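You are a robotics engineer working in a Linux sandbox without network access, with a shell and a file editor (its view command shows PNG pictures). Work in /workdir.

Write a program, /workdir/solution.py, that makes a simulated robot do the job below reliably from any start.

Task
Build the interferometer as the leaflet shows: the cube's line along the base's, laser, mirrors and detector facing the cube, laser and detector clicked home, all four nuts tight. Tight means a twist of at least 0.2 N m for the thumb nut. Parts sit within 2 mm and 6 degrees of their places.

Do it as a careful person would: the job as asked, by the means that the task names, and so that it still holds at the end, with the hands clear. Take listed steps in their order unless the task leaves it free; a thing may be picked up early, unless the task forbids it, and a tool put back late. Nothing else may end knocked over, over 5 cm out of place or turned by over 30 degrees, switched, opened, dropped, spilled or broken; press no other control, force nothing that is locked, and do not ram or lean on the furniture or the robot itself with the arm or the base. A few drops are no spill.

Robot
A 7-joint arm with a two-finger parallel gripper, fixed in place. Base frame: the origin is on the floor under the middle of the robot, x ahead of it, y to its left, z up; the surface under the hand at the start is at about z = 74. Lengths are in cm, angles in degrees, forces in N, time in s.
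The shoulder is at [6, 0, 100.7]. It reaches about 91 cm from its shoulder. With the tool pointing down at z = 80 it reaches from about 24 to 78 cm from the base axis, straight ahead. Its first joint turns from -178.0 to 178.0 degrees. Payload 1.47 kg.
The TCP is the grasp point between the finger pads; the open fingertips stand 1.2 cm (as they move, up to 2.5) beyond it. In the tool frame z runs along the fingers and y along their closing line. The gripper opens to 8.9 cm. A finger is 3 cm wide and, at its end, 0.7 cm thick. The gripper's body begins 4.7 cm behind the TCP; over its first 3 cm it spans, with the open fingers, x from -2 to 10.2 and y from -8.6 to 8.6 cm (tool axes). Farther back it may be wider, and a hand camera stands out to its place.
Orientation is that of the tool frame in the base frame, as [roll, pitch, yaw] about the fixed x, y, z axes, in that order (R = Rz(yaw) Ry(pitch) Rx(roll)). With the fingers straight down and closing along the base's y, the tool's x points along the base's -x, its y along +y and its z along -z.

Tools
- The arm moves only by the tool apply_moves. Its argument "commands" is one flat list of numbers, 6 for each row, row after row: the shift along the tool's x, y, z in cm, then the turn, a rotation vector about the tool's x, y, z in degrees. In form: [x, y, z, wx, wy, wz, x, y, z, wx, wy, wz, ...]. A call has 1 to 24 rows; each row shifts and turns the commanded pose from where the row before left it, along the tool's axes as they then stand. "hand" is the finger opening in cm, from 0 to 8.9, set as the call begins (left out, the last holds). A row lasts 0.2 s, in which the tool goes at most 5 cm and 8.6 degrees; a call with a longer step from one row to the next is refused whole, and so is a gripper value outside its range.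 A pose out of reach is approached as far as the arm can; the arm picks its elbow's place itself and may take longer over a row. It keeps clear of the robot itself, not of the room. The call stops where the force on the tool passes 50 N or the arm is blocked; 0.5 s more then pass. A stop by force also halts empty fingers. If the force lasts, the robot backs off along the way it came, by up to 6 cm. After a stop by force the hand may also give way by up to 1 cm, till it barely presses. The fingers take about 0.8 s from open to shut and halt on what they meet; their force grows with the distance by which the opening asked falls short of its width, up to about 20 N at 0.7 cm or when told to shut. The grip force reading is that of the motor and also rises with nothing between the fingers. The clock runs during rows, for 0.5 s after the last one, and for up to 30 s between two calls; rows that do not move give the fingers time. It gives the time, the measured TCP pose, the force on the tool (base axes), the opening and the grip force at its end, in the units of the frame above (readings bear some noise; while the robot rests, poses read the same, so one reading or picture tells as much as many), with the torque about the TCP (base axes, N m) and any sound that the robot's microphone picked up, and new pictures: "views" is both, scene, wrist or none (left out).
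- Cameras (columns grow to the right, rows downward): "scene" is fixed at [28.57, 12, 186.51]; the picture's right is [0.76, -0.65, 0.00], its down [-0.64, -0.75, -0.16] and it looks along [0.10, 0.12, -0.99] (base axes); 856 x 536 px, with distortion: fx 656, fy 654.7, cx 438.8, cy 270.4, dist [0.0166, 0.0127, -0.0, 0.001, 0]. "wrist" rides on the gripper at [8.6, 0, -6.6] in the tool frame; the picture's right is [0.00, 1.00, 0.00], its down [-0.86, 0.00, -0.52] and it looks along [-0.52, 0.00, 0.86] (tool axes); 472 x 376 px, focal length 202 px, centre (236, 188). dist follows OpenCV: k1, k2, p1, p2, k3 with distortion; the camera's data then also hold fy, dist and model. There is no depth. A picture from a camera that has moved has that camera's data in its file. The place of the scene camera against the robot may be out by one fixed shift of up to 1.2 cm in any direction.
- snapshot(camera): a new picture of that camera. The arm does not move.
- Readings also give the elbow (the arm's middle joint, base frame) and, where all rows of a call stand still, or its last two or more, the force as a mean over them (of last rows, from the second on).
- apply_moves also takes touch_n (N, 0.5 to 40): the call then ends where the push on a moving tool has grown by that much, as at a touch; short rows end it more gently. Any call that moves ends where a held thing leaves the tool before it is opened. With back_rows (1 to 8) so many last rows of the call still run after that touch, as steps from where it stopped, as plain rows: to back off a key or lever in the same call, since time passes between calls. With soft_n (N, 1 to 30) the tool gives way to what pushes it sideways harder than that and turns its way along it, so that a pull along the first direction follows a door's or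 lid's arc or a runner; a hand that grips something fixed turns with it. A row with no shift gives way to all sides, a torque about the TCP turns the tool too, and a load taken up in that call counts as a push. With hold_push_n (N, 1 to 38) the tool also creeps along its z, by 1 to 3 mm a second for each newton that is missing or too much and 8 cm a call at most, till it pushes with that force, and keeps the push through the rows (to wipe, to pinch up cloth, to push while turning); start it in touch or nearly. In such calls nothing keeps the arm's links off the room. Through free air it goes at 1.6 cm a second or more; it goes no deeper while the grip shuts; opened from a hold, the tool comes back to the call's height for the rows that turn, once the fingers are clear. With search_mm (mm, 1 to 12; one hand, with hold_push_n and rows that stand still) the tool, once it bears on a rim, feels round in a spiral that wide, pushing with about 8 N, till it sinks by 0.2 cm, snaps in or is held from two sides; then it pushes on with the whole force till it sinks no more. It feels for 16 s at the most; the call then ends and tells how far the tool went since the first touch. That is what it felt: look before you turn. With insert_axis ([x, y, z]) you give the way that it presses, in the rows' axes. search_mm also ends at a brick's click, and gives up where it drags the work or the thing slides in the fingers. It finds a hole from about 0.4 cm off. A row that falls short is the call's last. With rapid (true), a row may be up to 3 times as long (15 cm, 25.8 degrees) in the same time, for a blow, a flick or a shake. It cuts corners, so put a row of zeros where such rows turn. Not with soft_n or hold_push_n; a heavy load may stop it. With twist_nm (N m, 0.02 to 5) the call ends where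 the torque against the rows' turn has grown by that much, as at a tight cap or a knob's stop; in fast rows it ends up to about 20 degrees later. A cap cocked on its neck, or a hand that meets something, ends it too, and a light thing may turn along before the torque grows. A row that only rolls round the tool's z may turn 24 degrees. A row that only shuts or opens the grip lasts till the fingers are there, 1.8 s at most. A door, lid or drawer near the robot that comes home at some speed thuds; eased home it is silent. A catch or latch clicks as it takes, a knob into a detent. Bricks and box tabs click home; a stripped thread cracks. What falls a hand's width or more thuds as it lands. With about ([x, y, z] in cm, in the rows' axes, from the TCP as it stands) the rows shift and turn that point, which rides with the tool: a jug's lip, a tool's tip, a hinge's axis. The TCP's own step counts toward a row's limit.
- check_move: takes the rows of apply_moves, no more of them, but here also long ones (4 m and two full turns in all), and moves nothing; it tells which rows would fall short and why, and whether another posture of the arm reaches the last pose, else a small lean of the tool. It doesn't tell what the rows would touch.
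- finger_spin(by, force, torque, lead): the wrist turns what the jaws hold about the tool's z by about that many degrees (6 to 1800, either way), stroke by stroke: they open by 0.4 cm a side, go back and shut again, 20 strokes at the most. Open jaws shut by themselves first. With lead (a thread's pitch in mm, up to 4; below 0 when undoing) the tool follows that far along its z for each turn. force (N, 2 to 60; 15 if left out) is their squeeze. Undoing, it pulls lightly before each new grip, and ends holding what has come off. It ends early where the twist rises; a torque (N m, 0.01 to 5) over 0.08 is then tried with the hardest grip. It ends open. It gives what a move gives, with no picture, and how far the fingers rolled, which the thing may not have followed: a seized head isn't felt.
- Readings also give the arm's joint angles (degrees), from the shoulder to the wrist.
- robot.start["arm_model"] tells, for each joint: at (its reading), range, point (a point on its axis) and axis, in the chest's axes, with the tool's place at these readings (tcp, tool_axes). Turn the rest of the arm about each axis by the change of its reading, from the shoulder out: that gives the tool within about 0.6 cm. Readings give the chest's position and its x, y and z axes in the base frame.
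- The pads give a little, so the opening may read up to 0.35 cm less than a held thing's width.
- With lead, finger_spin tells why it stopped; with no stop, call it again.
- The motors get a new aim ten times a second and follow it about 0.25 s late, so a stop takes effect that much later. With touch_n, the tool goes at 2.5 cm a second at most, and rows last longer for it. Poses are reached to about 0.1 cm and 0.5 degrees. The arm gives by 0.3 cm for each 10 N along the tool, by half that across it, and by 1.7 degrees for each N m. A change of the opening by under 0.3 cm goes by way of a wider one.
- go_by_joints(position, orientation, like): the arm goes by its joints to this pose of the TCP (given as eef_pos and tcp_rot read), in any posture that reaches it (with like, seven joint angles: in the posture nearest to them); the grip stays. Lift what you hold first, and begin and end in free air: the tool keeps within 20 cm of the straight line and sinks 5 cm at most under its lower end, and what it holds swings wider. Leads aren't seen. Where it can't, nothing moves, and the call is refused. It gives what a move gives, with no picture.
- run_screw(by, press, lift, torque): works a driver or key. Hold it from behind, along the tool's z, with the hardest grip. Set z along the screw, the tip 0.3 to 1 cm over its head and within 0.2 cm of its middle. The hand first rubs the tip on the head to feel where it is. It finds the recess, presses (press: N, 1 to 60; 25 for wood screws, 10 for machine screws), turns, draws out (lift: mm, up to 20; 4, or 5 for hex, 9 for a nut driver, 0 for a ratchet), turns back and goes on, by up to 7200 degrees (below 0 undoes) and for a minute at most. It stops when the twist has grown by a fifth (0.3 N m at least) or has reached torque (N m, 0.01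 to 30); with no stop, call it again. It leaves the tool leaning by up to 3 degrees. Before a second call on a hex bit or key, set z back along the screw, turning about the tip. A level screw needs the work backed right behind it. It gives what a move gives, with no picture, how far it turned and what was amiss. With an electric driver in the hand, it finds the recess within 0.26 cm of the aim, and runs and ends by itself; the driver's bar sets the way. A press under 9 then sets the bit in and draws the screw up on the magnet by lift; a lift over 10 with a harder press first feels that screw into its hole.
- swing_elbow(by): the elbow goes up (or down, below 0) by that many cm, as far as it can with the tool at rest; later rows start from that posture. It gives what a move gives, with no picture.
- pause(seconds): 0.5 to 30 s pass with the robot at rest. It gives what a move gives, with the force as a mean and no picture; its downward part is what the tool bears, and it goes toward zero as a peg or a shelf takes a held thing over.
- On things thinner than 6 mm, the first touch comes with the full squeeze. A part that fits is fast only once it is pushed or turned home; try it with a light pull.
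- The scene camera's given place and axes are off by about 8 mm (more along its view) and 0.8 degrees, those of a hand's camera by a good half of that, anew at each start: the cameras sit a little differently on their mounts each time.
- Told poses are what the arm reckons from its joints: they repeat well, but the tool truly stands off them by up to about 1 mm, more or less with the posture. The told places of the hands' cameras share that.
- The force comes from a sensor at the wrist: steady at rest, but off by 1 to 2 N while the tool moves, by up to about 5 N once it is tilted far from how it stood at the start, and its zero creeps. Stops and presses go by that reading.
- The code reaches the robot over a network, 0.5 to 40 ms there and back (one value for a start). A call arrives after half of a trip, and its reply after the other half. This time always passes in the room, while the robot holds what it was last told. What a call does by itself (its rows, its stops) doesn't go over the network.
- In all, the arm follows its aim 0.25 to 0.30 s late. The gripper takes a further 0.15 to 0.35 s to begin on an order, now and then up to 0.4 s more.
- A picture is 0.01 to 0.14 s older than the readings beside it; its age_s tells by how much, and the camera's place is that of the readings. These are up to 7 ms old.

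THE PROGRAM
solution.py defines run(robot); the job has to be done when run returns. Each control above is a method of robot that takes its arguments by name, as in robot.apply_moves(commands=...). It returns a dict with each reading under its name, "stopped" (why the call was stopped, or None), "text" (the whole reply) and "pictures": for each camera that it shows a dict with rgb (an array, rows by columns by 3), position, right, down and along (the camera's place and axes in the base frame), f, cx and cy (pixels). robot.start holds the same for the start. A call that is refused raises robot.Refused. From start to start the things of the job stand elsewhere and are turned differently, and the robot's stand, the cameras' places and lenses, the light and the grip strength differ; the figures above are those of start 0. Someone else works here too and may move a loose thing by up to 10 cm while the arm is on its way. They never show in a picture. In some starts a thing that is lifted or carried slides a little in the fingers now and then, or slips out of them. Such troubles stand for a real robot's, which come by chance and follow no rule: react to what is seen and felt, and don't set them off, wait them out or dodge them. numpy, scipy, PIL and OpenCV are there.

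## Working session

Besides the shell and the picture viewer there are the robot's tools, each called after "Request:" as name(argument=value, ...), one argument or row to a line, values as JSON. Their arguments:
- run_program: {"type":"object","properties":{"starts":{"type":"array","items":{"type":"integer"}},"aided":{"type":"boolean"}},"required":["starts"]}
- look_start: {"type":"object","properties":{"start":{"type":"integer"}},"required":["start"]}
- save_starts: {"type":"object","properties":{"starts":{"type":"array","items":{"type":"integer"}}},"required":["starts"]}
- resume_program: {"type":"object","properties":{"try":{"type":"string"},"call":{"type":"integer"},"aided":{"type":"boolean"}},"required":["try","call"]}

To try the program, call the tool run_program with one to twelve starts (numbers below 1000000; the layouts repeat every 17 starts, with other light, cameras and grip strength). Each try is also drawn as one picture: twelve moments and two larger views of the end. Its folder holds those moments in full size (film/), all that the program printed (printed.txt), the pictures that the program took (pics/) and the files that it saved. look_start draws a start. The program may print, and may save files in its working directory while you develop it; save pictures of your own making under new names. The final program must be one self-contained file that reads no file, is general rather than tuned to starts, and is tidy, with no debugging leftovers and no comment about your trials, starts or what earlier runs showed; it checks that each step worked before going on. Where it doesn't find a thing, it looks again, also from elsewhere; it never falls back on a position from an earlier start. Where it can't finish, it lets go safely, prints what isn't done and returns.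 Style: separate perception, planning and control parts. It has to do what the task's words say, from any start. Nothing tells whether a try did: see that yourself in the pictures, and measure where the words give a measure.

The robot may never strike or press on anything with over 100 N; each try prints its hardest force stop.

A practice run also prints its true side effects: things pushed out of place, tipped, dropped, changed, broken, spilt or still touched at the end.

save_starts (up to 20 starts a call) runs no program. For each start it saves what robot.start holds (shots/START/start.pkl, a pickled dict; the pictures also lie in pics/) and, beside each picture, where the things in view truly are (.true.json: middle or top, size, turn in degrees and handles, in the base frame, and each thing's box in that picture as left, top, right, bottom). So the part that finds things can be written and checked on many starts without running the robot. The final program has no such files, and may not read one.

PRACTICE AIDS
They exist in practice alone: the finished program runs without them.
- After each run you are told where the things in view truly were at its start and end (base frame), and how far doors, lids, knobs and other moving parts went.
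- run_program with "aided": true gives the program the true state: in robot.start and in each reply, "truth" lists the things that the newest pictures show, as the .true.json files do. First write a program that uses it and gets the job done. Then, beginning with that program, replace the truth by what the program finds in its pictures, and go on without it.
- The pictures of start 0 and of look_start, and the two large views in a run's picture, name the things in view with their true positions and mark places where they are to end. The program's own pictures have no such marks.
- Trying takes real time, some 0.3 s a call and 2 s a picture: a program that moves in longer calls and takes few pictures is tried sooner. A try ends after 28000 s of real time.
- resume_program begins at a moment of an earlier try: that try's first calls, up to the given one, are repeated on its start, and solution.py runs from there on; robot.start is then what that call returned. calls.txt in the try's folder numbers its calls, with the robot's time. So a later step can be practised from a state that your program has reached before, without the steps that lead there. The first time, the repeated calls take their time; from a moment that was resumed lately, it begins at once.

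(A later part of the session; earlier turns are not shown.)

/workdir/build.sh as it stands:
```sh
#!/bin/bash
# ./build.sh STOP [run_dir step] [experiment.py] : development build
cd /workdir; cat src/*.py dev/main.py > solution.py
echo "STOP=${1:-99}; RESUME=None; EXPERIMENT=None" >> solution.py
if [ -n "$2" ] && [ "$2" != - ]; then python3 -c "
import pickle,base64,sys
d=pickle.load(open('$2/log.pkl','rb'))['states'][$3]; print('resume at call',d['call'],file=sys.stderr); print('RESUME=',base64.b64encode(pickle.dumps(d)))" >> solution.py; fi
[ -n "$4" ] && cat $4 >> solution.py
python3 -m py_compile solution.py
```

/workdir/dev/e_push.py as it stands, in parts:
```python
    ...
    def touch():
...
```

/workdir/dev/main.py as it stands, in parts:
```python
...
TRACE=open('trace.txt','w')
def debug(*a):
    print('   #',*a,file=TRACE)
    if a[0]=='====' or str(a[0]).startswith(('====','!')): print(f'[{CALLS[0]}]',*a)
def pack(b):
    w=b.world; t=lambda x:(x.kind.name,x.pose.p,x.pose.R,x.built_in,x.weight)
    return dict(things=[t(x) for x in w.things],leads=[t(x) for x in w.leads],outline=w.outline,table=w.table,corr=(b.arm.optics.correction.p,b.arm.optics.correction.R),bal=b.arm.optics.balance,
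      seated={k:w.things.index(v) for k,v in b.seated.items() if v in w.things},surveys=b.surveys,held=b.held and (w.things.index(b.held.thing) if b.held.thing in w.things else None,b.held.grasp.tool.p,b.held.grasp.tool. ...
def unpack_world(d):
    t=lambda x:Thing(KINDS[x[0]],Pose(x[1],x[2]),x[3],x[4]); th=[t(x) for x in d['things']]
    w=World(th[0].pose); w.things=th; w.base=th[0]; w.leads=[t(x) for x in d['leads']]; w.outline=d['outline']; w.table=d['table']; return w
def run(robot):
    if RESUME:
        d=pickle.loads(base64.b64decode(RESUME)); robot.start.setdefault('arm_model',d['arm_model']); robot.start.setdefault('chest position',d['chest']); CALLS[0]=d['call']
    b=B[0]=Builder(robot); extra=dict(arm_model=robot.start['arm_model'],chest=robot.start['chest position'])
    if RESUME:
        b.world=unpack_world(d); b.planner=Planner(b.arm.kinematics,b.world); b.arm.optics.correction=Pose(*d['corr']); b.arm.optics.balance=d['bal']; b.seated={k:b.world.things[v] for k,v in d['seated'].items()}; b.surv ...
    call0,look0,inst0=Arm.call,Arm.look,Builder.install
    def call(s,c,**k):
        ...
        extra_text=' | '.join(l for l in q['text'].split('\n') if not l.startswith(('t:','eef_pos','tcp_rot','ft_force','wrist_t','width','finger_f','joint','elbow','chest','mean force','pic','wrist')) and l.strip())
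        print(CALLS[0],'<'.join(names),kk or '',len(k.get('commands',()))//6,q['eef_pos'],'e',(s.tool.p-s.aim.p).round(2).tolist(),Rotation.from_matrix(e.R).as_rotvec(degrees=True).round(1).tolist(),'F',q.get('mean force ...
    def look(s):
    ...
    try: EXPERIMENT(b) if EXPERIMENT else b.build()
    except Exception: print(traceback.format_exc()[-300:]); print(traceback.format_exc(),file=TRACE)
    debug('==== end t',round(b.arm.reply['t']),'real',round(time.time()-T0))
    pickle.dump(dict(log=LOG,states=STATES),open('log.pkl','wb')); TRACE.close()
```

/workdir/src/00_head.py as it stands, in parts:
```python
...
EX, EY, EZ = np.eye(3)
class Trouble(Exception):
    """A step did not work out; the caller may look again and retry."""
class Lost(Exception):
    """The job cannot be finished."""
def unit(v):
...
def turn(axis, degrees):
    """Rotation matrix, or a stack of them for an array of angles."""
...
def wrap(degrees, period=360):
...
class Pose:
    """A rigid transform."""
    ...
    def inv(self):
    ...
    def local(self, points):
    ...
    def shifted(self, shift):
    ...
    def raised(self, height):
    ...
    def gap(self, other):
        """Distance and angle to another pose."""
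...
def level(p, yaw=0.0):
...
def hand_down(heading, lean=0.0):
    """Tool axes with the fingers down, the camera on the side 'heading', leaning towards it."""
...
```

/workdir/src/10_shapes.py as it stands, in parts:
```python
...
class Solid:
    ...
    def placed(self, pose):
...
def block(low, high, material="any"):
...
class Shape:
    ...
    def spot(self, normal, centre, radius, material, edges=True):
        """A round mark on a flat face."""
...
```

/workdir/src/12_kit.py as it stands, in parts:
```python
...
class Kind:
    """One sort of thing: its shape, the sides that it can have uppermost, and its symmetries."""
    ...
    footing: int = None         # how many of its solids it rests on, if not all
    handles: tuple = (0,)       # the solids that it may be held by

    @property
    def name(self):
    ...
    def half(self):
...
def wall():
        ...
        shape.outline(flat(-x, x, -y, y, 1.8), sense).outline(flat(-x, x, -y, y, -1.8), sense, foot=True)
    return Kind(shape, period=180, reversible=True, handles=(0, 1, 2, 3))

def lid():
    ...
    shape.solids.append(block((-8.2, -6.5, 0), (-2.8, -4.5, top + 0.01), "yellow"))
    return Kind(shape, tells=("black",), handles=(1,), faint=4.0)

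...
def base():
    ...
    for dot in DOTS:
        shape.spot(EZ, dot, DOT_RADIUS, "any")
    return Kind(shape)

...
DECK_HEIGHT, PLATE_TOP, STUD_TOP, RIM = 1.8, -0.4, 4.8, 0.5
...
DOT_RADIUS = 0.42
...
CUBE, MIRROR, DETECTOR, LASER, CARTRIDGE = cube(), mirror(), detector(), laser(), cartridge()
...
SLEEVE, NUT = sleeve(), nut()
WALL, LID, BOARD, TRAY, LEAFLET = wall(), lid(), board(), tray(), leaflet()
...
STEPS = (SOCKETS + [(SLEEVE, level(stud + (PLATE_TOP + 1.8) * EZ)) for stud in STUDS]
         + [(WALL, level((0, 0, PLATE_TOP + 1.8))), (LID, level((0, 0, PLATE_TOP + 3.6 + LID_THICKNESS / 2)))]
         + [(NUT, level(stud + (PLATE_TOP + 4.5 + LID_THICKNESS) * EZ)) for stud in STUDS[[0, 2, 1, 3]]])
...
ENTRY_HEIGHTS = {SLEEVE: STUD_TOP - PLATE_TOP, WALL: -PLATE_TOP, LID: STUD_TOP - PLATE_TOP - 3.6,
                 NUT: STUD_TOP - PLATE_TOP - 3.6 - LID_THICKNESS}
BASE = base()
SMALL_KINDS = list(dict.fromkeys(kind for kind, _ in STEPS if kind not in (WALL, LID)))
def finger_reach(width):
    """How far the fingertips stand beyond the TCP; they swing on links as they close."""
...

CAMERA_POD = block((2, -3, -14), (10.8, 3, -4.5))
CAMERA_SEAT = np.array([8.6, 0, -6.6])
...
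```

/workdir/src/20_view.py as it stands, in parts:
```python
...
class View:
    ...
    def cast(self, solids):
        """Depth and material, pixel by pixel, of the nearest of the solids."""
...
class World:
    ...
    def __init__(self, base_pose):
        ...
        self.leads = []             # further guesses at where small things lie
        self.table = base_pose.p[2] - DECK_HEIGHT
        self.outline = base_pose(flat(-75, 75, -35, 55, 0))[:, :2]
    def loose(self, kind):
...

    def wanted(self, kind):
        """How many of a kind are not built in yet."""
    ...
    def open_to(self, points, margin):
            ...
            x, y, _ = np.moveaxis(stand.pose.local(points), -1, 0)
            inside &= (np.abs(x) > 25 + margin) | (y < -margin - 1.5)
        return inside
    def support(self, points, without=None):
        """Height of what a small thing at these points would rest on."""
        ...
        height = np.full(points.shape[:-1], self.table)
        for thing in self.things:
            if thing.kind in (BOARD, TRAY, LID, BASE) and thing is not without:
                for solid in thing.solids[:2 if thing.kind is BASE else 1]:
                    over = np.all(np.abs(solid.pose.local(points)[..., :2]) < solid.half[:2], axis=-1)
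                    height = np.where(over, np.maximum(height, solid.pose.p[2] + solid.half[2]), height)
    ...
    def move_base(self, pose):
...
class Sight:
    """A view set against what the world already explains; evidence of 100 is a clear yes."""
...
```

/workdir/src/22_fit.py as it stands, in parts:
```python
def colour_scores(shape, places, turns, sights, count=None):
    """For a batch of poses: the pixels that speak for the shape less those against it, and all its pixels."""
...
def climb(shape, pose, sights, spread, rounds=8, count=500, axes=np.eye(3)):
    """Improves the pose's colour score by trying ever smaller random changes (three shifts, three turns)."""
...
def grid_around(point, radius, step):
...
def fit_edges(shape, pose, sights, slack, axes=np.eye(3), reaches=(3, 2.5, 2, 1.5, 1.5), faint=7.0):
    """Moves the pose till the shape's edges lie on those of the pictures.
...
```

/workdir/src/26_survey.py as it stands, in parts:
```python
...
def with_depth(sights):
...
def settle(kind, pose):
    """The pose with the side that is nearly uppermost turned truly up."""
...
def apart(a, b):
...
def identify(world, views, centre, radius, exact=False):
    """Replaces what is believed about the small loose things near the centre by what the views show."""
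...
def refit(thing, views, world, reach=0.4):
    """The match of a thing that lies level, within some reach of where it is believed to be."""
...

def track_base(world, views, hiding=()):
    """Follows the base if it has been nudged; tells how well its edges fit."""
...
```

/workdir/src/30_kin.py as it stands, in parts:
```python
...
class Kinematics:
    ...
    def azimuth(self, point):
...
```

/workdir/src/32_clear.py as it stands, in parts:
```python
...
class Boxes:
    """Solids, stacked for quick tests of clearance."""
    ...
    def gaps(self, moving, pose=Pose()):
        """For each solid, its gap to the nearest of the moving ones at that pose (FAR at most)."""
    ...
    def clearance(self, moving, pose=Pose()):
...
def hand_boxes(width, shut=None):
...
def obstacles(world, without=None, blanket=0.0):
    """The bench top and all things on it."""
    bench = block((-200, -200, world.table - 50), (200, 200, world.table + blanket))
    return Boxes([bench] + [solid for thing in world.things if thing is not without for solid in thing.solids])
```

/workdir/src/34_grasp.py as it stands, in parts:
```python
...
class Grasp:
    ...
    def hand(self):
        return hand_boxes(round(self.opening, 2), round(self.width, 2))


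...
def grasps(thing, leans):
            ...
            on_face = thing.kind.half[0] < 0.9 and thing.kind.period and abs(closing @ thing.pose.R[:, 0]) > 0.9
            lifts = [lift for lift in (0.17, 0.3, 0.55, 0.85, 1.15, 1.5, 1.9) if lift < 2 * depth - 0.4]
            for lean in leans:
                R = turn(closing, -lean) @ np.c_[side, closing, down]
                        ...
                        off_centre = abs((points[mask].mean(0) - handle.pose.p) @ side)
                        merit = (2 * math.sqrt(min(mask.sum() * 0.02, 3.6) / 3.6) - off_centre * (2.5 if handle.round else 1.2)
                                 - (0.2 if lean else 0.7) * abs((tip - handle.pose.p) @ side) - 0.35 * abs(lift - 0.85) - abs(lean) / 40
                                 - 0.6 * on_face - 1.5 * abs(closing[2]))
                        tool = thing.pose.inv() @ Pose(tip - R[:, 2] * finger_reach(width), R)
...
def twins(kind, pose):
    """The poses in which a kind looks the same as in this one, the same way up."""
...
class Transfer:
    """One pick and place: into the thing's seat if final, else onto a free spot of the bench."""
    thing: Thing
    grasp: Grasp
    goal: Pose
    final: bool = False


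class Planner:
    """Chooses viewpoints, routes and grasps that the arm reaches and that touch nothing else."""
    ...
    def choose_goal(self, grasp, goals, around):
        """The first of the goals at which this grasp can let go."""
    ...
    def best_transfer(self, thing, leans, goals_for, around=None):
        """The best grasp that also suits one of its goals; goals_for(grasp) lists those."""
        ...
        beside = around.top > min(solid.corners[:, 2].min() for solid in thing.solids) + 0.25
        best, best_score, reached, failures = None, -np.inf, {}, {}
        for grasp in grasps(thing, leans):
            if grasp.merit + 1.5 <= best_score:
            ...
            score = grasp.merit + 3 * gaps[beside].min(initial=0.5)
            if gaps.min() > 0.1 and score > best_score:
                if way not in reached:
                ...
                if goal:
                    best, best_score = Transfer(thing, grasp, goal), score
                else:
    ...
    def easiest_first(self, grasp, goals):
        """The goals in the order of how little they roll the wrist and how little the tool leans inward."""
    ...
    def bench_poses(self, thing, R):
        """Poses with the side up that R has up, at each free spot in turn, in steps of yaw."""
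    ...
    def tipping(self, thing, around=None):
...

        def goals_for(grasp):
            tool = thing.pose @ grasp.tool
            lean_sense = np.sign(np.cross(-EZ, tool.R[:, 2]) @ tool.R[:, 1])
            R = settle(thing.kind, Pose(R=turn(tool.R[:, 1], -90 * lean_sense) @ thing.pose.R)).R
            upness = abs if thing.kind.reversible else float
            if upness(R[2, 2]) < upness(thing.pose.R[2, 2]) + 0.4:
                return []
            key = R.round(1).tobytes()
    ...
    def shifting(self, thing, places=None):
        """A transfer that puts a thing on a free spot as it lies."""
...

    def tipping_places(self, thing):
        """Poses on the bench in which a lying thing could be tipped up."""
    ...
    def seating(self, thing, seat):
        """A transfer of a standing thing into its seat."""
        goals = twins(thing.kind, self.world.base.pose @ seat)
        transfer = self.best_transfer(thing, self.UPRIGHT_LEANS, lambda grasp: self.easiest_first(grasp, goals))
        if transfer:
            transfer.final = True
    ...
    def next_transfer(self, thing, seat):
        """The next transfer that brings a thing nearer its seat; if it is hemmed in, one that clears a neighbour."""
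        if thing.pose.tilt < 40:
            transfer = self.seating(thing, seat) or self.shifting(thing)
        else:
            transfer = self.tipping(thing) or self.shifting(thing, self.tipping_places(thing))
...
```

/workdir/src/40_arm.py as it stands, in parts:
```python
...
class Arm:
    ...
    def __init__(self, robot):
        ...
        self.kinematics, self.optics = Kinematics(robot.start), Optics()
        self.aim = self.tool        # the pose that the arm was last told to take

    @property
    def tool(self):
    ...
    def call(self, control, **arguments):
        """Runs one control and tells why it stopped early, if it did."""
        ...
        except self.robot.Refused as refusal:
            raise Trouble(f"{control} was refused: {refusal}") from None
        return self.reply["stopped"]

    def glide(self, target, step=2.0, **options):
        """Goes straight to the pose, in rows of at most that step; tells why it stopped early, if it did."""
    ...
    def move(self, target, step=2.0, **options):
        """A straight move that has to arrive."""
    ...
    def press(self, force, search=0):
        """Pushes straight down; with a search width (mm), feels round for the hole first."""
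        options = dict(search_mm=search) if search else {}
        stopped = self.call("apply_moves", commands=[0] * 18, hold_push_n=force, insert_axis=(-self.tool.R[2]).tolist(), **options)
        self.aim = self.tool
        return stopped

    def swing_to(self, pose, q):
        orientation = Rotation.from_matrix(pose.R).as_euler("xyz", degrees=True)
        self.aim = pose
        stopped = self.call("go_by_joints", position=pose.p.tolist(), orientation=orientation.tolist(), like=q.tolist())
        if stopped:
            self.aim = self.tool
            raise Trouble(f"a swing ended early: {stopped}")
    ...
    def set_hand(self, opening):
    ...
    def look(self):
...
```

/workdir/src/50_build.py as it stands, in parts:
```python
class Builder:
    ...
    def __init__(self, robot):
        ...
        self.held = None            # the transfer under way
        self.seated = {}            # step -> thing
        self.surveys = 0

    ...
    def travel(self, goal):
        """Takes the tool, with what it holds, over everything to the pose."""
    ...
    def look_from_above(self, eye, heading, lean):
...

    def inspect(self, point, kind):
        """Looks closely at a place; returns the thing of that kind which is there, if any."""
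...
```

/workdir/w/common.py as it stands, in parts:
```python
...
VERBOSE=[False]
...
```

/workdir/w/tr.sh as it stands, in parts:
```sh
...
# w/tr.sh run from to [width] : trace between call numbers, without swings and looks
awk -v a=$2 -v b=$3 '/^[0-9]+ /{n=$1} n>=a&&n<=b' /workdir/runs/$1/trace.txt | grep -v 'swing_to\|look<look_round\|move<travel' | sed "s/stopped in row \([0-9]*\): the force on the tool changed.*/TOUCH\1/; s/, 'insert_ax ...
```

```bash
cd /workdir && python3 - <<'E'
import re
def sub(path, old, new, count=1):
    s=open(path).read()
    assert old in s, (path, old[:60])
    open(path,'w').write(s.replace(old,new,count))

# ---- kit
sub('src/12_kit.py', '''    handles: tuple = (0,)       # the solids that it may be held by
''','''    handles: tuple = (0,)       # the solids that it may be held by
    bite: float = 1.4           # how far down the fingers best reach round it
''')
sub('src/12_kit.py','return Kind(shape, period=180, reversible=True, handles=(0, 1, 2, 3))','return Kind(shape, period=180, reversible=True, handles=(0, 1, 2, 3), bite=2.2)')
sub('src/12_kit.py','return Kind(shape, tells=("black",), handles=(1,), faint=4.0)','return Kind(shape, tells=("black",), handles=(1,), faint=4.0, bite=1.7)')
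sub('src/12_kit.py','''        shape.spot(EZ, dot, DOT_RADIUS, "any")
    return Kind(shape)''','''        shape.spot(EZ, dot, DOT_RADIUS, "any")
    return Kind(shape, faint=5.0)''')

# ---- world
sub('src/20_view.py','''        self.table = base_pose.p[2]''','''        self.bumps = []             # solids where the fingers met something unseen
        self.table = base_pose.p[2]''')
sub('src/20_view.py','''            inside &= (np.abs(x) > 25 + margin) | (y < -margin - 1.5)''','''            inside &= (np.abs(x) > 30 + margin) | (y < -margin - 1.5)''')
sub('src/20_view.py','''        for thing in self.things:
            if thing.built_in:
                thing.pose = pose @ self.base.pose.inv() @ thing.pose
        self.base.pose = pose''','''        change = level(pose.p, pose.yaw) @ self.base.pose.inv()
        for thing in self.things:
            if thing.built_in:
                thing.pose = change @ thing.pose
        self.base.pose = level(pose.p, pose.yaw)

    def on_base(self, point):
        return bool(np.all(np.abs(self.base.pose.local(point)[:2]) < BASE.half[:2] + 0.5))''')
sub('src/32_clear.py','return Boxes([bench] + [solid','return Boxes([bench] + world.bumps + [solid')

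# ---- survey: base tracking, seat check, in-hand
s=open('src/26_survey.py').read()
s=s[:s.index('def track_base')]+'''def track_base(world, views, guess=None):
    """Follows the base if it has been nudged; tells whether it was recognised."""
    solids = [solid for thing in world.things if thing.kind is not LID for solid in thing.solids]
    sights = [(view, np.minimum(view.cast(solids)[0], view.hand_depth)) for view in views]
    slack, best = np.array([0.5, 0.5, 0.002, 0.002, 0.002, 2]), (None, -1)
    for reaches in ((2.5, 2, 1.5, 1.5), (6, 4, 3, 2, 1.5, 1.5), (14, 10, 7, 5, 3, 2, 1.5, 1.5)):
        if best[1] < 0.45:
            fit = fit_edges(BASE.shape, world.base.pose, sights, slack, reaches=reaches, faint=BASE.faint)
            best = fit if fit[1] > best[1] + 0.08 else best
    pose, edges = best
    debug("base", world.base.pose.local(pose.p), f"{wrap(pose.yaw - world.base.pose.yaw):.2f} e{edges:.2f}")
    if edges > 0.34:
        world.move_base(Pose(np.r_[pose.p[:2], world.base.pose.p[2]], pose.R))
    return edges > 0.34


def find_moved_base(world, views):
    """Looks for the base within a hand's breadth of its last place; tells whether it was recognised."""
    last = world.base.pose
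    sights = [Sight(view, world, [thing for thing in world.things if thing.built_in] + [world.base]) for view in views]
    spots = grid_around(last.p, 12, 1.0) + last.p[2] * EZ
    yaws = np.arange(-40, 41, 5)
    places, turns = np.tile(spots, (len(yaws), 1)), np.repeat(turn(EZ, yaws) @ last.R, len(spots), axis=0)
    best = colour_scores(BASE.shape, places, turns, sights, 200)[0].argmax()
    world.move_base(climb(BASE.shape, Pose(places[best], turns[best]), sights, np.array([0.6, 0.6, 0, 0, 0, 3])))
    found = track_base(world, views)
    if not found:
        world.move_base(last)
    return found


def in_seat(thing, goal, views, world):
    """Whether the views show the thing at its goal, and not resting higher or askew."""
    kind, sights = thing.kind, with_depth([Sight(view, world, [thing]) for view in views])
    lean = 4 if kind in SMALL_KINDS else 1
    fits = [fit_edges(kind.shape, goal.raised(height), sights, np.array([0.1, 0.1, 0.15, lean, lean, lean]), faint=kind.faint)
            for height in (0, 0.3, 0.6)]
    pose, edges = max(fits, key=lambda fit: fit[1] - 0.1 * fit[0].gap(goal)[0])
    debug("seated?", goal.local(pose.p), f"{pose.gap(goal)[1]:.1f} t{pose.tilt:.1f}", [f"{e:.2f}" for _, e in fits])
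    return edges > 0.33 and pose.gap(goal)[0] < 0.22 and pose.tilt < 1.5 * lean


def find_in_hand(thing, expected, view, world):
    """The held thing's pose in the tool's frame, where the picture shows it, and the share of its edges found."""
    kind, axes, sights = thing.kind, view.tool.R, [Sight(view, world, [thing])]
    slack = np.array([0.15, 0.02, 0.15, 0.3, 3, 2 if kind is LID else 0.3])
    starts = [view.tool @ expected, climb(kind.shape, view.tool @ expected, sights, 2 * slack, axes=axes)]
    fits = [fit_edges(kind.shape, start, with_depth(sights), slack, axes, faint=kind.faint) for start in starts]
    pose, edges = fits[1] if fits[1][1] > fits[0][1] + 0.08 else fits[0]
    debug("hand", [f"{(p.p - starts[0].p) @ axes} {Rotation.from_matrix(p.R @ starts[0].R.T).as_rotvec(degrees=True) @ axes} {e:.2f}" for p, e in fits])
    return view.tool.inv() @ pose, edges


def seen_shift(kind, before, after):
    """How far a thing has moved between two poses in the tool's frame, across the camera's line of sight."""
    corners = kind.shape.solids[kind.handles[0]].corners
    if not kind.period:
        corners = np.outer((-1, 1), kind.half[2] * EZ)
    shift, rays = after(corners) - before(corners), unit(before(corners) - CAMERA_SEAT)
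    return float(np.linalg.norm(np.cross(shift, rays), axis=1).mean())
'''
s=s.replace('def track_base(world, views, guess=None):','def track_base(world, views):')
open('src/26_survey.py','w').write(s)

# ---- grasps
sub('src/34_grasp.py','''            lifts = [lift for lift in (0.17, 0.3, 0.55, 0.85, 1.15, 1.5, 1.9) if lift < 2 * depth - 0.4]
''','''            least = -0.25 if thing.kind is NUT and thing.pose.tilt < 30 else 0
            lifts = [lift for lift in (-0.2, 0.02, 0.17, 0.3, 0.55, 0.85, 1.15, 1.45, 1.8, 2.2) if least < lift < 2 * depth - 0.4]
''')
sub('src/34_grasp.py','''                        merit = (2 * math.sqrt(min(mask.sum() * 0.02, 3.6) / 3.6) - off_centre * (2.5 if handle.round else 1.2)
                                 - (0.2 if lean else 0.7) * abs((tip - handle.pose.p) @ side) - 0.35 * abs(lift - 0.85) - abs(lean) / 40
                                 - 0.6 * on_face - 1.5 * abs(closing[2]))''','''                        bite = 2 * depth - lift - 1.5 * abs(sine)
                        merit = (2 * math.sqrt(min(mask.sum() * 0.02, 3.0) / 3.0) - off_centre * (2.5 if handle.round else 1.2)
                                 - (0.2 if lean else 0.7) * abs((tip - handle.pose.p) @ side) - 0.4 * abs(bite - thing.kind.bite)
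                                 - abs(lean) / 40 - 0.9 * on_face - 1.5 * abs(closing[2]))''')
sub('src/34_grasp.py','''        best, best_score, reached, failures = None, -np.inf, {}, {}
''','''        own = Boxes(thing.solids)
        best, best_score, reached, failures = None, -np.inf, {}, {}
''')
sub('src/34_grasp.py','''            if gaps.min() > 0.1 and score > best_score:''','''            if gaps.min() > 0.1 and score > best_score and own.clearance(grasp.ajar, tool) > 0.03:''')
sub('src/34_grasp.py','''        return hand_boxes(round(self.opening, 2), round(self.width, 2))
''','''        """All that the hand sweeps as it closes."""
        return hand_boxes(round(self.opening, 2), round(self.width, 2))

    @property
    def ajar(self):
        """The same, stopping just short of the thing."""
        return hand_boxes(round(self.opening, 2), round(self.width + 0.2, 2))
''')
sub('src/34_grasp.py','''        transfer = self.best_transfer(thing, self.UPRIGHT_LEANS, lambda grasp: self.easiest_first(grasp, goals))
''','''
        def goals_for(grasp):
            on_axis = np.linalg.norm(grasp.tool.p[:2]) < 0.02 and grasp.tool.tilt > 179
            return self.easiest_first(grasp, goals) if on_axis or thing.kind is not NUT else []

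        transfer = self.best_transfer(thing, (0,) if thing.kind is NUT else self.UPRIGHT_LEANS, goals_for)
''')
sub('src/34_grasp.py','''            transfer = self.seating(thing, seat) or self.shifting(thing)
''','''            transfer = thing.pose.tilt < 8 and self.seating(thing, seat) or self.shifting(thing)
''')
sub('src/34_grasp.py','''    def tipping_places(self, thing):''','''    def parking(self, transfer):
        """Where to set the held thing down again as it lay; its old place if no other will do."""
        thing, grasp = transfer.thing, transfer.grasp
        places = self.bench_poses(thing, settle(thing.kind, transfer.origin).R)
        goals = [goal for poses in places for goal in self.easiest_first(grasp, poses)[:6]]
        return self.choose_goal(grasp, goals, obstacles(self.world, thing)) or transfer.origin

    def tipping_places(self, thing):''')
sub('src/34_grasp.py','''    grasp: Grasp
    goal: Pose''','''    grasp: Grasp
    origin: Pose
    goal: Pose''')
sub('src/34_grasp.py','Transfer(thing, grasp, goal), score','Transfer(thing, grasp, thing.pose, goal), score')

# ---- arm
sub('src/40_arm.py','''was last told to take
''','''was last told to take
        self.clicks = 0             # how many catches were heard to take
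''')
sub('src/40_arm.py','''from None
        return self.reply["stopped"]''','''from None
        self.clicks += any(sound in str(self.reply.get("heard")) for sound in ("snap", "click"))
        return self.reply["stopped"]''')
sub('src/40_arm.py','''        stopped = self.call("apply_moves", commands=[0] * 18, hold_push_n=force, insert_axis=(-self.tool.R[2]).tolist(), **options)
        self.aim = self.tool
        return stopped
''','''        self.call("apply_moves", commands=[0] * 18, hold_push_n=force, insert_axis=(-self.tool.R[2]).tolist(), **options)
        self.aim = self.tool
        self.glide(self.tool.raised(-0.3), 0.1, touch_n=0.5)      # a stop by touch takes the push off again

    def screw_down(self, torque, lead, by=1800):
        """Turns what lies between the jaws clockwise, stroke by stroke; tells why it stopped early, if it did."""
        stopped = self.call("finger_spin", by=by, torque=torque, lead=lead)
        self.aim = self.tool
        return stopped
''')
E
python3 - <<'E'
s=open('/workdir/src/50_build.py').read()
a=s.index('    def inspect(self, point, kind):')
s=s[:a]+'''    def check_base(self, views):
        """Makes sure of where the base stands, with further pictures from above if these do not show it."""
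        world = self.world
        if not track_base(world, views):
            eyes = [world.base.pose((x, y, 27)) for x, y in ((-9, -9), (0, 2), (9, -9))]
            views = [self.look_from_above(eye, self.arm.kinematics.azimuth(eye), -25) for eye in eyes]
            views = [view for view in views if view]
            if not views or not (track_base(world, views) or find_moved_base(world, views)):
                raise Trouble("the base was not recognised")

    def inspect(self, lead):
        """Looks closely at the place of a lead; returns the thing of that kind which is there, if any."""
        world, kind = self.world, lead.kind
        if kind in (WALL, LID):
            match = refit(lead, self.look_round(lead.pose.p, 3, 14 if kind is WALL else 9), world, 1.0)
            debug("large", kind.name, lead.pose.local(match.pose.p), f"q{match.quality:.2f} e{match.edges:.2f}")
            if match.quality > 0.25 and match.edges > 0.25:
                lead.pose = match.pose
                return lead
            world.things.remove(lead)
            return None
        point = np.r_[lead.pose.p[:2], world.support(lead.pose.p) + 1.3]
        try:
            identify(world, self.look_round(point), point, 6.5, exact=True)
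        except Trouble:
            world.forget(lead)
            raise
        near = [thing for thing in world.loose(kind) if apart(thing.pose.p, point) < 3]
        return max(near, key=lambda thing: thing.weight, default=None)

    def search_round(self, point):
        """A wider look round a place where a thing was lost."""
        point = np.r_[point[:2], self.world.table + 1.3]
        identify(self.world, self.look_round(point, 3, 14), point, 14)

    def locate(self, kind, seat):
        """A thing of that kind, just seen from close by."""
        world = self.world
        for _ in range(3):
            for _ in range(8):
                leads = world.ranked(kind, (world.base.pose @ seat).p)
                if not leads:
                    break
                believed = leads[0] in world.things
                thing = self.inspect(leads[0])
                if thing:
                    return thing
                if believed and kind in SMALL_KINDS:
                    self.search_round(leads[0].pose.p)
            print(f"The {kind.name} is not where it was thought to be; looking over the bench again.")
            self.survey()
        raise Lost(f"the {kind.name} was not found")

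    # ---- handling things

    def back_off(self, distance=Planner.APPROACH):
        """Draws the fingers back along their length, slowly at first."""
        start = self.arm.aim
        self.arm.move(start.shifted(-start.R[:, 2] * distance / 2), 0.5)
        self.arm.move(start.shifted(-start.R[:, 2] * distance))

    def pick(self, transfer):
        """Takes the thing, after a last look that it still lies there, and lifts it off."""
        arm, world, thing, grasp = self.arm, self.world, transfer.thing, transfer.grasp
        tool = thing.pose @ grasp.tool
        self.travel(tool.shifted(-tool.R[:, 2] * Planner.APPROACH))
        match = refit(thing, [arm.look()], world)
        debug("last look", match.pose.p - thing.pose.p, f"{match.pose.gap(thing.pose)[1]:.1f} q{match.quality:.2f} e{match.edges:.2f}")
        if match.edges < 0.2 or match.quality + match.edges < 0.4 or match.pose.gap(thing.pose)[0] > 0.35:
            raise Trouble(f"the {thing.kind.name} is no longer where it was")
        arm.set_hand(grasp.opening)
        if arm.glide(tool, 0.5, touch_n=5):
            world.bumps += [solid.placed(arm.tool) for solid in fingertip_shadows(grasp.opening)]
            self.back_off()
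            raise Trouble(f"the fingers met something on their way to the {thing.kind.name}")
        arm.set_hand(0)
        debug("closed", arm.width, grasp.width, arm.reply["finger_force"], arm.reply["ft_force"])
        if abs(arm.width + 0.05 - grasp.width) > min(0.35, grasp.width / 2):
            arm.set_hand(grasp.opening)
            self.back_off()
            raise Trouble(f"the fingers did not close on the {thing.kind.name} as they should")
        world.bumps, self.held = [], transfer
        transfer.seen = find_in_hand(thing, grasp.tool.inv(), arm.look(), world)[0]
        arm.move(arm.aim.raised(2.5), 0.5, touch_n=12)

    def holding(self):
        """Whether the fingers still have the thing between them."""
        return self.held is not None and self.arm.width > 0.4 * self.held.grasp.width

    def check_grip(self):
        """Makes sure that the thing sits in the fingers as it was taken, and returns the picture of it."""
        held, view = self.held, self.arm.look()
        kind = held.thing.kind
        held.thing.pose = view.tool @ held.grasp.tool.inv()
        if not self.holding():
            raise Trouble(f"the {kind.name} has slipped out")
        seen, edges = find_in_hand(held.thing, held.seen, view, self.world)
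        debug("shift", f"{seen_shift(kind, held.seen, seen):.2f} e{edges:.2f}")
        if kind in (WALL, LID) and edges > 0.25:
            held.grasp, held.seen = replace(held.grasp, tool=seen.inv()), seen
        elif seen_shift(kind, held.seen, seen) > 0.25 or edges < 0.2:
            raise Trouble(f"the {kind.name} has slid in the fingers")
        return view

    def let_go(self):
        """Opens a little and draws the fingers back."""
        arm, held = self.arm, self.held
        held.thing.pose, self.held = arm.tool @ held.grasp.tool.inv(), None
        arm.set_hand(held.grasp.width + 0.7)
        arm.aim = arm.tool
        self.back_off()

    def put_down(self):
        """Sets the held thing down on the bench, by touch."""
        arm, held = self.arm, self.held
        self.travel(held.goal.raised(3) @ held.grasp.tool)
        if not arm.glide(held.goal.raised(0.8) @ held.grasp.tool, 0.4, touch_n=3):
            arm.glide(held.goal.raised(-1) @ held.grasp.tool, 0.1, touch_n=3)
        debug("put down", (arm.tool @ held.grasp.tool.inv()).p - held.goal.p, arm.reply["ft_force"], arm.reply["stopped"])
        if not self.holding():
            raise Trouble(f"the {held.thing.kind.name} has slipped out")
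        self.let_go()

    def aim(self, seat, height):
        """Holds the thing that high over its seat, by what the camera shows; returns the tool's pose when it is home."""
        arm, held, world = self.arm, self.held, self.world

        def home():
            goal = min(twins(held.thing.kind, world.base.pose @ seat), key=lambda twin: twin.gap(held.goal)[1])
            return goal @ held.grasp.tool

        arm.move(home().raised(height), 0.8, touch_n=8)
        if not track_base(world, [self.check_grip()]):
            raise Trouble("the base is not where it was")
        arm.move(home().raised(height), 0.8)
        return home()

    def lower_home(self, home, slack):
        """Goes down by touch, feeling for the way in where the thing catches; tells whether it got home."""
        arm = self.arm
        for tries in range(3):
            if tries:
                arm.press(8, 3)
                debug("searched", arm.tool.p - home.p)
            if arm.tool.p[2] - home.p[2] > (0.05 if tries else -1):
                arm.glide(arm.aim.raised(home.p[2] - arm.aim.p[2] - 0.25), 0.1, touch_n=4)
            debug("lowered", arm.tool.p - home.p, arm.reply["ft_force"])
            if not self.holding():
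                raise Trouble(f"the {self.held.thing.kind.name} has slipped out")
            if arm.tool.p[2] - home.p[2] < slack:
                return True
        return False

    def click_home(self, clicks):
        """Pushes till the catch is heard to take; failing that, tries it with a light pull."""
        arm = self.arm
        for force in (10, 16, 24):
            if arm.clicks == clicks:
                arm.press(force)
        if arm.clicks == clicks and not arm.glide(arm.tool.raised(0.4), 0.1, touch_n=2.5):
            raise Trouble(f"the {self.held.thing.kind.name} did not click home")

    def tighten(self, home):
        """Runs the held nut down its stud till it is tight."""
        arm = self.arm
        arm.glide(home.raised(-0.25), 0.1, touch_n=3)
        debug("nut lowered", arm.tool.p - home.p)
        if arm.tool.p[2] - home.p[2] > ENTRY_HEIGHTS[NUT] - 0.15:
            arm.press(5, 3)
            debug("nut searched", arm.tool.p - home.p)
        for _ in range(4):
            stopped = arm.screw_down(0.35, 1.0)
            debug("spun", arm.tool.p - home.p, stopped)
            if stopped:
                break

    def insert(self, seat):
        """Lowers the held thing into or onto its seat and lets go."""
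        arm, held = self.arm, self.held
        kind, clicks = held.thing.kind, arm.clicks
        entry = ENTRY_HEIGHTS.get(kind, RIM)
        clear = max(entry + 1.5, STUD_TOP - (seat.p[2] - kind.half[2]) + 0.8 if kind is WALL else 3.6 * (kind not in ENTRY_HEIGHTS))
        self.travel(held.goal.raised(clear) @ held.grasp.tool)
        self.aim(seat, clear)
        home = self.aim(seat, entry + 0.5)
        if kind is NUT:
            self.tighten(home)
        elif not self.lower_home(home, 0.2):
            raise Trouble(f"the {kind.name} did not go into its place")
        if kind in (LASER, DETECTOR):
            self.click_home(clicks)
        self.unchecked = held.thing
        self.let_go()

    def is_seated(self, thing, seat):
        """Looks whether a thing sits in its seat, from more sides before it says no."""
        world, views = self.world, []
        for first in (0, 120):
            views += self.look_round((world.base.pose @ seat).p, 2, 5.5 if thing.kind in SMALL_KINDS else 12, first)
            self.check_base(views)
            goal = min(twins(thing.kind, world.base.pose @ seat), key=lambda twin: twin.gap(thing.pose)[1])
            if in_seat(thing, goal, views, world):
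                thing.pose, thing.built_in = goal, True
                return True
        return False

    def recover(self):
        """After a mishap: sets down what is still held, or looks for what was dropped."""
        arm, world, held = self.arm, self.world, self.held
        if not held:
            return
        arm.set_hand(0)
        arm.aim = arm.tool
        if self.holding():
            if arm.tool.p[2] < world.table + 13:
                arm.glide(arm.tool.raised(min(6, world.table + 13 - arm.tool.p[2])), 0.5, touch_n=15)
            held.goal = self.planner.parking(held)
            self.put_down()
            self.check_base(self.look_round(world.base.pose.p, 1, 12))
            return
        self.held, place = None, arm.tool.p
        world.forget(held.thing)
        self.back_off()
        if held.thing.kind in SMALL_KINDS:
            self.search_round(place)

    def install(self, step):
        """Carries out one of the leaflet's steps, and makes sure of it."""
        kind, seat = STEPS[step]
        for _ in range(12):
            try:
                self.recover()
                if not self.unchecked:
                    transfer = self.planner.next_transfer(self.locate(kind, seat), seat)
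                    debug("plan", transfer.thing.kind.name, transfer.final, f"lean {180 - (transfer.thing.pose @ transfer.grasp.tool).tilt:.0f}",
                          f"t{transfer.origin.tilt:.0f} w{transfer.grasp.width:.1f}/{transfer.grasp.opening:.1f} m{transfer.grasp.merit:.2f}", transfer.grasp.tool.p)
                    self.pick(transfer)
                    self.insert(seat) if transfer.final else self.put_down()
                if self.unchecked:
                    seated, self.unchecked = self.is_seated(self.unchecked, seat), None
                    if seated:
                        return
                    print(f"The {kind.name} does not sit right; taking it up again.")
            except Trouble as trouble:
                print(f"Trying again: {trouble}.")
        raise Lost(f"the {kind.name} could not be built in")

    def build(self):
        if not self.world:
            self.find_base()
            self.survey()
        while self.done < len(STEPS):
            self.install(self.done)
            self.done += 1

    def stand_clear(self):
        """Sets down what is still held and takes the hand away."""
        for _ in range(3):
            try:
                self.recover()
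                self.travel(self.rest) if self.world else None
                return
            except Trouble as trouble:
                print(f"While standing clear: {trouble}.")
'''
s=s.replace('''        self.seated = {}            # step -> thing
        self.surveys = 0''','''        self.unchecked = None       # a thing that was put in its seat but not yet looked at there
        self.done = self.surveys = 0
        self.rest = self.arm.tool''')
open('/workdir/src/50_build.py','w').write(s)

def sub(path, old, new, count=1):
    path='/workdir/'+path
    s=open(path).read()
    assert old in s, (path, old[:60])
    open(path,'w').write(s.replace(old,new,count))
sub('src/34_grasp.py','''    final: bool = False
''','''    final: bool = False
    seen: Pose = None           # where the camera saw the thing, in the tool's frame, once the fingers had closed
''')
sub('src/20_view.py','''    def wanted(self, kind):''','''    def forget(self, thing):
        self.things = [other for other in self.things if other is not thing]
        self.leads = [other for other in self.leads if other is not thing]

    def ranked(self, kind, goal):
        """Where to look for a thing of that kind: strays on the base, then sure things near the goal, then leads."""
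        surest = max((thing.weight for thing in self.loose(kind)), default=0)
        things = sorted(self.loose(kind), key=lambda thing: (not self.on_base(thing.pose.p), -min(thing.weight, 0.5 * surest),
                                                             np.linalg.norm(thing.pose.p - goal)))
        return things + sorted((lead for lead in self.leads if lead.kind is kind), key=lambda lead: -lead.weight)

    def wanted(self, kind):''')
sub('src/12_kit.py','''CAMERA_POD =''','''def fingertip_shadows(width):
    """Thin plates just beyond the outer part of each fingertip."""
    tip, y = finger_reach(width), width / 2
    return [block((-1.2, side * (y + 0.3), tip), (1.2, side * (y + 0.6), tip + 0.1)) for side in (1, -1)]


CAMERA_POD =''')
sub('dev/main.py',"seated={k:w.things.index(v) for k,v in b.seated.items() if v in w.things},","done=b.done,")
sub('dev/main.py',"b.seated={k:b.world.things[v] for k,v in d['seated'].items()}; b.surveys=d['surveys']","b.done=d.get('done',len(d.get('seated',()))); b.surveys=d['surveys']; b.rest=level((50,-2,103))@Pose(R=hand_down(180))")
sub('dev/main.py',"w.table=d['table']; return w","""w.table=d['table']
    w.base.pose=level(w.base.pose.p,w.base.pose.yaw)
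    for x in th:
        if x.built_in:
            g=min((w.base.pose@s for k,s in STEPS if k is x.kind),key=lambda g:apart(g.p,x.pose.p)); x.pose=min(twins(x.kind,g),key=lambda t:t.gap(x.pose)[1])
    return w""")
sub('dev/main.py',"    except Exception: print(traceback.format_exc()[-300:]); print(traceback.format_exc(),file=TRACE)\n","""    except Lost as e: print('LOST',e)
    except Exception: print(traceback.format_exc()[-300:]); print(traceback.format_exc(),file=TRACE)
    try: b.stand_clear()
    except Exception: print(traceback.format_exc()[-300:])
""")
sub('dev/main.py',"    if a[0]=='====' or str(a[0]).startswith(('====','!')): print(f'[{CALLS[0]}]',*a)\n","""    if str(a[0]).startswith(('==== end','!')): _print(f'[{CALLS[0]}]',*a)
_print=print
def print(*a,**k):
    if 'file' not in k: _print('   # PRINT',*a,file=TRACE); a=(f'[{CALLS[0]} s{B[0].done}]',)+a
    _print(*a,**k)
""")
sub('dev/main.py',"print(CALLS[0],'<'.join(names),kk or ''","print(CALLS[0],round(q['t']),'<'.join(names),kk or ''")
E
cd /workdir; cat > w/t1.py <<'E'
VERBOSE[0]=True
for run in ('010_start1','011_start1'):
    L=[e for e in load_log(run) if 'is_seated' in e['tag']]
    for a,b in zip(L[::2],L[1::2]):
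        W=world_of(b); W.base.pose=level(W.base.pose.p,W.base.pose.yaw); n=len(b['state']['seated']); kind,seat=STEPS[n]
        if n>15: break
        for x in W.things:
            if x.built_in:
                g=min((W.base.pose@s for k,s in STEPS if k is x.kind),key=lambda g:apart(g.p,x.pose.p)); x.pose=min(twins(x.kind,g),key=lambda t:t.gap(x.pose)[1])
        th=min([t for t in W.things if t.kind is kind],key=lambda t:apart(t.pose.p,(W.base.pose@seat).p)); V=[view_of(a),view_of(b)]
        VERBOSE[0]=False; ok=track_base(W,V); VERBOSE[0]=True
        print(kind.name,ok,end=' '); goal=min(twins(kind,W.base.pose@seat),key=lambda t:t.gap(th.pose)[1]); r=in_seat(th,goal,V,W)
        VERBOSE[0]=False; print('    ',r,[in_seat(th,goal.raised(h),V,W) for h in (-0.5,-0.35,-1.1)])
E
w/mk.sh w/t1.py | paste - - ; (w/mk.sh w/t_plan.py 0 2 4 6 | cut -c1-400)
```

```text
mirror True seated? [-0.    0.01 -0.08] 3.0 t2.7 ['0.57', '0.56', '0.55']	     True [False, False, False]
mirror True seated? [-0.03  0.03 -0.  ] 1.0 t0.9 ['0.47', '0.48', '0.37']	     True [False, False, False]
detector True seated? [ 0.04 -0.04 -0.02] 2.4 t2.4 ['0.71', '0.55', '0.41']	     True [False, False, False]
laser True seated? [ 0.03  0.02 -0.02] 1.0 t0.9 ['0.59', '0.58', '0.32']	     True [False, False, False]
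lens True seated? [ 0.04  0.01 -0.04] 3.2 t3.1 ['0.55', '0.54', '0.35']	     True [False, False, False]
aperture True seated? [ 0.01  0.01 -0.06] 1.3 t1.3 ['0.58', '0.54', '0.39']	     True [False, False, False]
cartridge True seated? [-0.06 -0.12  0.08] 4.2 t4.2 ['0.46', '0.51', '0.42']	     True [False, False, False]
filter True seated? [ 0.   -0.01 -0.02] 2.0 t1.8 ['0.58', '0.58', '0.36']	     True [False, False, True]
wave plate True seated? [ 0.02 -0.06  0.  ] 1.7 t1.7 ['0.58', '0.55', '0.37']	     True [False, False, True]
sleeve True seated? [ 0.03 -0.07 -0.01] 0.4 t0.3 ['0.55', '0.51', '0.35']	     True [False, False, False]
sleeve True seated? [-0.07 -0.03  0.05] 1.3 t1.3 ['0.54', '0.54', '0.37']	     True [False, False, False]
sleeve True seated? [-0.03  0.05 -0.01] 0.3 t0.3 ['0.54', '0.48', '0.38']	     True [False, False, False]
sleeve True seated? [-0.06 -0.01 -0.01] 0.4 t0.4 ['0.54', '0.50', '0.44']	     True [False, False, False]
wall True seated? [-0.    0.04 -0.02] 0.5 t0.3 ['0.68', '0.68', '0.68']	     True [False, False, False]
lid True seated? [-0.1   0.09  0.05] 0.2 t0.2 ['0.59', '0.59', '0.39']	     True [False, False, False]
0 34 mirr 79>0 l55 m-1.8 0s | mirr 83>90 l15 m0.2 2s | mirr 90>0 l36 m-0.7 0s | wall 0>0 l0 m2.0 12s | cart 90>90 l0 m1.7 10s | cart 90>0 l55 m-2.6 0s | filt 90>0 l36 m-2.2 0s | nut 0>0 l24 m-0.5 2s
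2 9 dete 0>0 l24 m0.6 0s | nut 0>0 l45 m-2.2 2s | nut 0>0 l0 m0.5 0s
4 30 mirr 90>90 l12 m-0.3 4s | mirr 90>0 l36 m-0.7 0s | FAIL cartridge[-21. -20.  -1.] | wall 0>0 l24 m0.4 1s | nut 0>0 l24 m-0.5 2s | nut 0>0 l0 m0.5 0s
6 21 mirr 79>0 l31 m-2.0 0s | dete 80>0 l36 m-2.2 1s | cart 90>90 l0 m1.7 13s | cart 90>0 l62 m-2.0 0s | nut 0>0 l0 m0.5 0s
```

```bash
cd /workdir && sed -i 's/for height in (0, 0.3, 0.6)\]/for height in (0, 0.3, 0.6, 1.0)]/' src/26_survey.py && ./build.sh 17 runs/011_start1 16
```

```text
resume at call 674
```

Request:
resume_program(
  try="011_start1",
  call=674,
)

```text
start 1: the program ran to its end; ended at 1458 s after 37 calls; force stops 0; side effects: none; picture: runs/012_start1/film.png
truly, at the start (base frame, cm): beam splitter cube middle [18.2, 40.0, 75.1], turned 178.0 degrees; aperture slide middle [46.1, 53.1, 75.4], turned -173.0 degrees; lens slide middle [21.4, 69.9, 75.4], turned 177.0 degrees; mirror mount middle [32.6, 38.7, 76.2], turned -137.0 degrees; mirror mount middle [13.7, 44.7, 75.4], turned -126.0 degrees; wave plate slide middle [42.1, 43.3, 75.4], turned -127.0 degrees; filter slide middle [18.9, 63.6, 75.4], turned 153.0 degrees; drying cartridge middle [33.8, 27.0, 75.3], turned 10.0 degrees; housing wall middle [40.5, 66.2, 75.8], turned -125.0 degrees; clear lid middle [80.2, 15.6, 75.3], turned -49.0 degrees; corner sleeve middle [59.8, 48.3, 75.8], turned 160.0 degrees; corner sleeve middle [57.7, -0.9, 75.8], turned 31.0 degrees; corner sleeve middle [73.9, -13.6, 75.8], turned -40.0 degrees; corner sleeve middle [67.1, 7.9, 76.2], turned -176.0 degrees; laser module middle [53.4, 53.7, 75.3], turned 138.0 degrees; detector module middle [46.1, 47.0, 75.4], turned 0.0 degrees
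truly, at the end (base frame, cm): beam splitter cube middle [55.9, 31.0, 76.9], turned 135.0 degrees; aperture slide middle [51.2, 35.7, 77.2], turned -45.0 degrees; lens slide middle [53.1, 33.9, 77.2], turned 134.0 degrees; mirror mount middle [60.2, 35.3, 77.2], turned 45.0 degrees; mirror mount middle [59.4, 27.5, 77.2], turned -45.0 degrees; wave plate slide middle [58.1, 33.2, 77.2], turned -136.0 degrees; filter slide middle [53.6, 28.7, 77.2], turned -135.0 degrees; drying cartridge middle [53.5, 40.1, 77.1], turned 177.0 degrees; housing wall middle [54.1, 32.9, 77.2], turned 135.0 degrees; clear lid middle [54.1, 33.0, 80.4], turned -45.0 degrees; corner sleeve middle [41.3, 35.3, 77.2], turned -140.0 degrees; corner sleeve middle [66.9, 30.4, 77.2], turned 164.0 degrees; corner sleeve middle [56.6, 20.1, 77.2], turned 144.0 degrees; corner sleeve middle [51.6, 45.7, 77.2], turned -112.0 degrees; laser module middle [49.0, 38.0, 77.1], turned -45.0 degrees; detector module middle [51.7, 26.9, 77.2], turned -45.0 degrees
[711 s17] LOST stop
[711 s17] While standing clear: no clear way for the arm.
[711 s17] While standing clear: no clear way for the arm.
[711 s17] While standing clear: no clear way for the arm.
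[711] ==== end t 1458 real 679
```

```bash
cd /workdir && w/tr.sh 012_start1 684 720 330
```

```text
   # match nut [  5.6  -14.57  -0.94] t0 q1.08 e0.55 w7.80 [] False
   # plan nut True lean 0 t0 w2.5/3.5 m0.94 [0.   0.   1.84]
686 1252 look<look<pick {'views': 'wrist'} 1 [47.6,18.74,80.64] e [0.0,0.01,-0.05] [0.1,-0.2,-0.2] F [-1.5,0.01,-0.84] [0.04,-0.28,-0.01] w 8.83 
   # last look [0.05 0.03 0.  ] 0.1 q1.06 e0.57
687 1254 set_hand<pick<install {'hand': 3.5} 1 [47.6,18.74,80.65] e [0.0,0.01,-0.04] [0.1,-0.2,-0.2] F [-1.44,0.04,-0.81] [-0.01,-0.24,-0.01] w 3.52 
688 1256 glide<pick<install {'touch_n': 5} 8 [47.61,18.74,76.65] e [0.01,0.01,-0.04] [0.2,-0.1,-0.2] F [-1.5,0.2,-0.7] [-0.01,-0.25,-0.02] w 3.52 
689 1258 set_hand<pick<install {'hand': 0.0} 1 [47.61,18.73,76.66] e [0.01,0,-0.03] [0.1,-0.1,-0.2] F [-1.42,0.06,-0.91] [0.0,-0.21,-0.02] w 2.43 
   # closed 2.43 2.5 27.3 [-1.4,0.2,-1.1]
690 1259 look<look<pick {'views': 'wrist'} 1 [47.61,18.73,76.66] e [0.01,0,-0.03] [0.1,-0.1,-0.2] F [-1.45,0.06,-0.92] [0.04,-0.24,-0.02] w 2.43 
   # hand ['[-0.02 -0.01 -0.06] [ 0.01 -1.57  0.  ] 0.43','[ 0.29 -0.04 -0.34] [-0.12  0.78  0.72] 0.38']
691 1260 glide<move<pick {'touch_n': 12} 5 [47.59,18.73,79.22] e [-0.01,0,0.03] [0.2,-0.2,-0.2] F [-1.5,0.2,-1.6] [0.0,-0.25,-0.02] w 2.43 
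694 1266 glide<move<aim {'touch_n': 8} 1 [41.31,35.58,84.8] e [0.01,0.02,-0.04] [-0.1,0,-0.1] F [-1.33,0.02,-1.31] [0.03,-0.21,-0.01] w 2.43 
695 1267 look<look<check_grip {'views': 'wrist'} 1 [41.31,35.58,84.8] e [0.01,0.02,-0.04] [-0.1,0,-0.1] F [-1.3,0.02,-1.29] [0.02,-0.21,-0.01] w 2.43 
   # hand ['[-0.06 -0.02  0.07] [ 0.02  1.01 -0.  ] 0.50','[0.   0.   0.01] [0.19 1.99 0.46] 0.46']
   # shift 0.02 e0.50
   # base [ 0.1  -0.12  0.  ] 0.48 e0.49
696 1268 glide<move<aim  1 [41.22,35.32,84.85] e [-0.05,0.02,0.01] [-0.1,0,0] F [-1.1,-0.2,-1.2] [0.04,-0.18,-0.01] w 2.43 
697 1269 glide<move<aim {'touch_n': 8} 2 [41.22,35.31,83.8] e [-0.05,0.01,-0.04] [-0.1,0,-0.1] F [-1.1,0,-1.2] [0.02,-0.19,-0.02] w 2.43 
698 1270 look<look<check_grip {'views': 'wrist'} 1 [41.22,35.31,83.81] e [-0.05,0.01,-0.03] [-0.1,0,-0.1] F [-1.27,0.15,-1.29] [-0.01,-0.21,-0.01] w 2.43 
   # hand ['[-0.06 -0.01  0.05] [ 0.01  0.8  -0.  ] 0.51','[-0.09  0.03  0.07] [-0.2   0.45  0.24] 0.45']
   # shift 0.01 e0.51
   # base [-0.    0.02  0.  ] -0.15 e0.54
699 1270 glide<move<aim  1 [41.22,35.31,83.81] e [-0.07,-0.04,-0.03] [-0.1,0,-0.2] F [-1.3,0.2,-1.2] [0.0,-0.22,-0.01] w 2.43 
700 1273 glide<tighten<insert {'touch_n': 3} 19 [41.28,35.29,82.77] e [-0.01,-0.06,0.78] [-0.1,-0.1,-0.1] F [-1.5,-0.7,-1.6] [-0.04,-0.22,-0.02] w 2.43 TOUCH12
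   # nut lowered [-0.01 -0.06  0.53]
701 1337 screw_down<tighten<insert {'by': 1800,'torque': 0.35,'lead': 1.0} 0 [41.32,35.33,82.55] e [0.03,-0.02,-0.22] [0.2,0.6,-169.0] F [-1.44,0.47,-1.16] [-0.03,-0.21,-0.01] w 3.65 fingers rolled: 1090.0 | strokes: 7
   # spun [ 0.03 -0.02  0.31] None
702 1399 screw_down<tighten<insert {'by': 1800,'torque': 0.35,'lead': 1.0} 0 [41.27,35.3,82.24] e [-0.05,-0.03,-0.31] [-0.3,-0.1,0.5] F [-1.24,0.37,-1.16] [-0.05,-0.22,-0.02] w 3.71 fingers rolled: 900.0 | strokes: 6
   # spun [-0.02 -0.05  0.  ] None
703 1446 screw_down<tighten<insert {'by': 1800,'torque': 0.35,'lead': 1.0} 0 [41.3,35.3,82.14] e [0.03,0,-0.1] [0.4,0.4,-128.7] F [-1.23,0.51,-1.28] [-0.07,-0.19,0] w 3.68 fingers rolled: 258.0 | strokes: 5 | stopped: the twist at the wrist rose to the torque asked for
   # spun [ 0.01 -0.05 -0.1 ] the twist at the wrist rose to the torque asked for
704 1447 set_hand<let_go<insert {'hand': 3.2} 1 [41.3,35.3,82.14] e [0.0,0,0] [0.0,0,0] F [-1.21,0.55,-1.29] [-0.08,-0.23,0] w 3.17 
705 1448 glide<move<back_off  4 [41.33,35.31,84.17] e [0.03,0.02,0.03] [0.0,0,0] F [-0.9,0.6,-0.9] [-0.07,-0.16,0] w 3.17 
706 1449 glide<move<back_off  1 [41.3,35.28,86.1] e [-0.01,0,-0.04] [0.0,0,0] F [-1.1,0.3,-1.2] [-0.04,-0.18,0] w 3.17 
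708 1453 set_hand<look_round<is_seated {'hand': 8.8} 1 [41.28,35.35,85.91] e [-0.01,0,0.01] [0.0,-0.1,0.1] F [-1.23,0.59,-1.26] [-0.06,-0.16,0] w 8.83 
   # base [ 0.   -0.02 -0.  ] -0.17 e0.43
   # seated? [-0.07 -0.   -0.02] 1.2 t1.1 ['0.55','0.55','0.30','0.19']
   # ==== step 17 nut t 1458 real 678
   # PRINT LOST stop
   # PRINT While standing clear: no clear way for the arm.
   # PRINT While standing clear: no clear way for the arm.
   # PRINT While standing clear: no clear way for the arm.
   # ==== end t 1458 real 679
```

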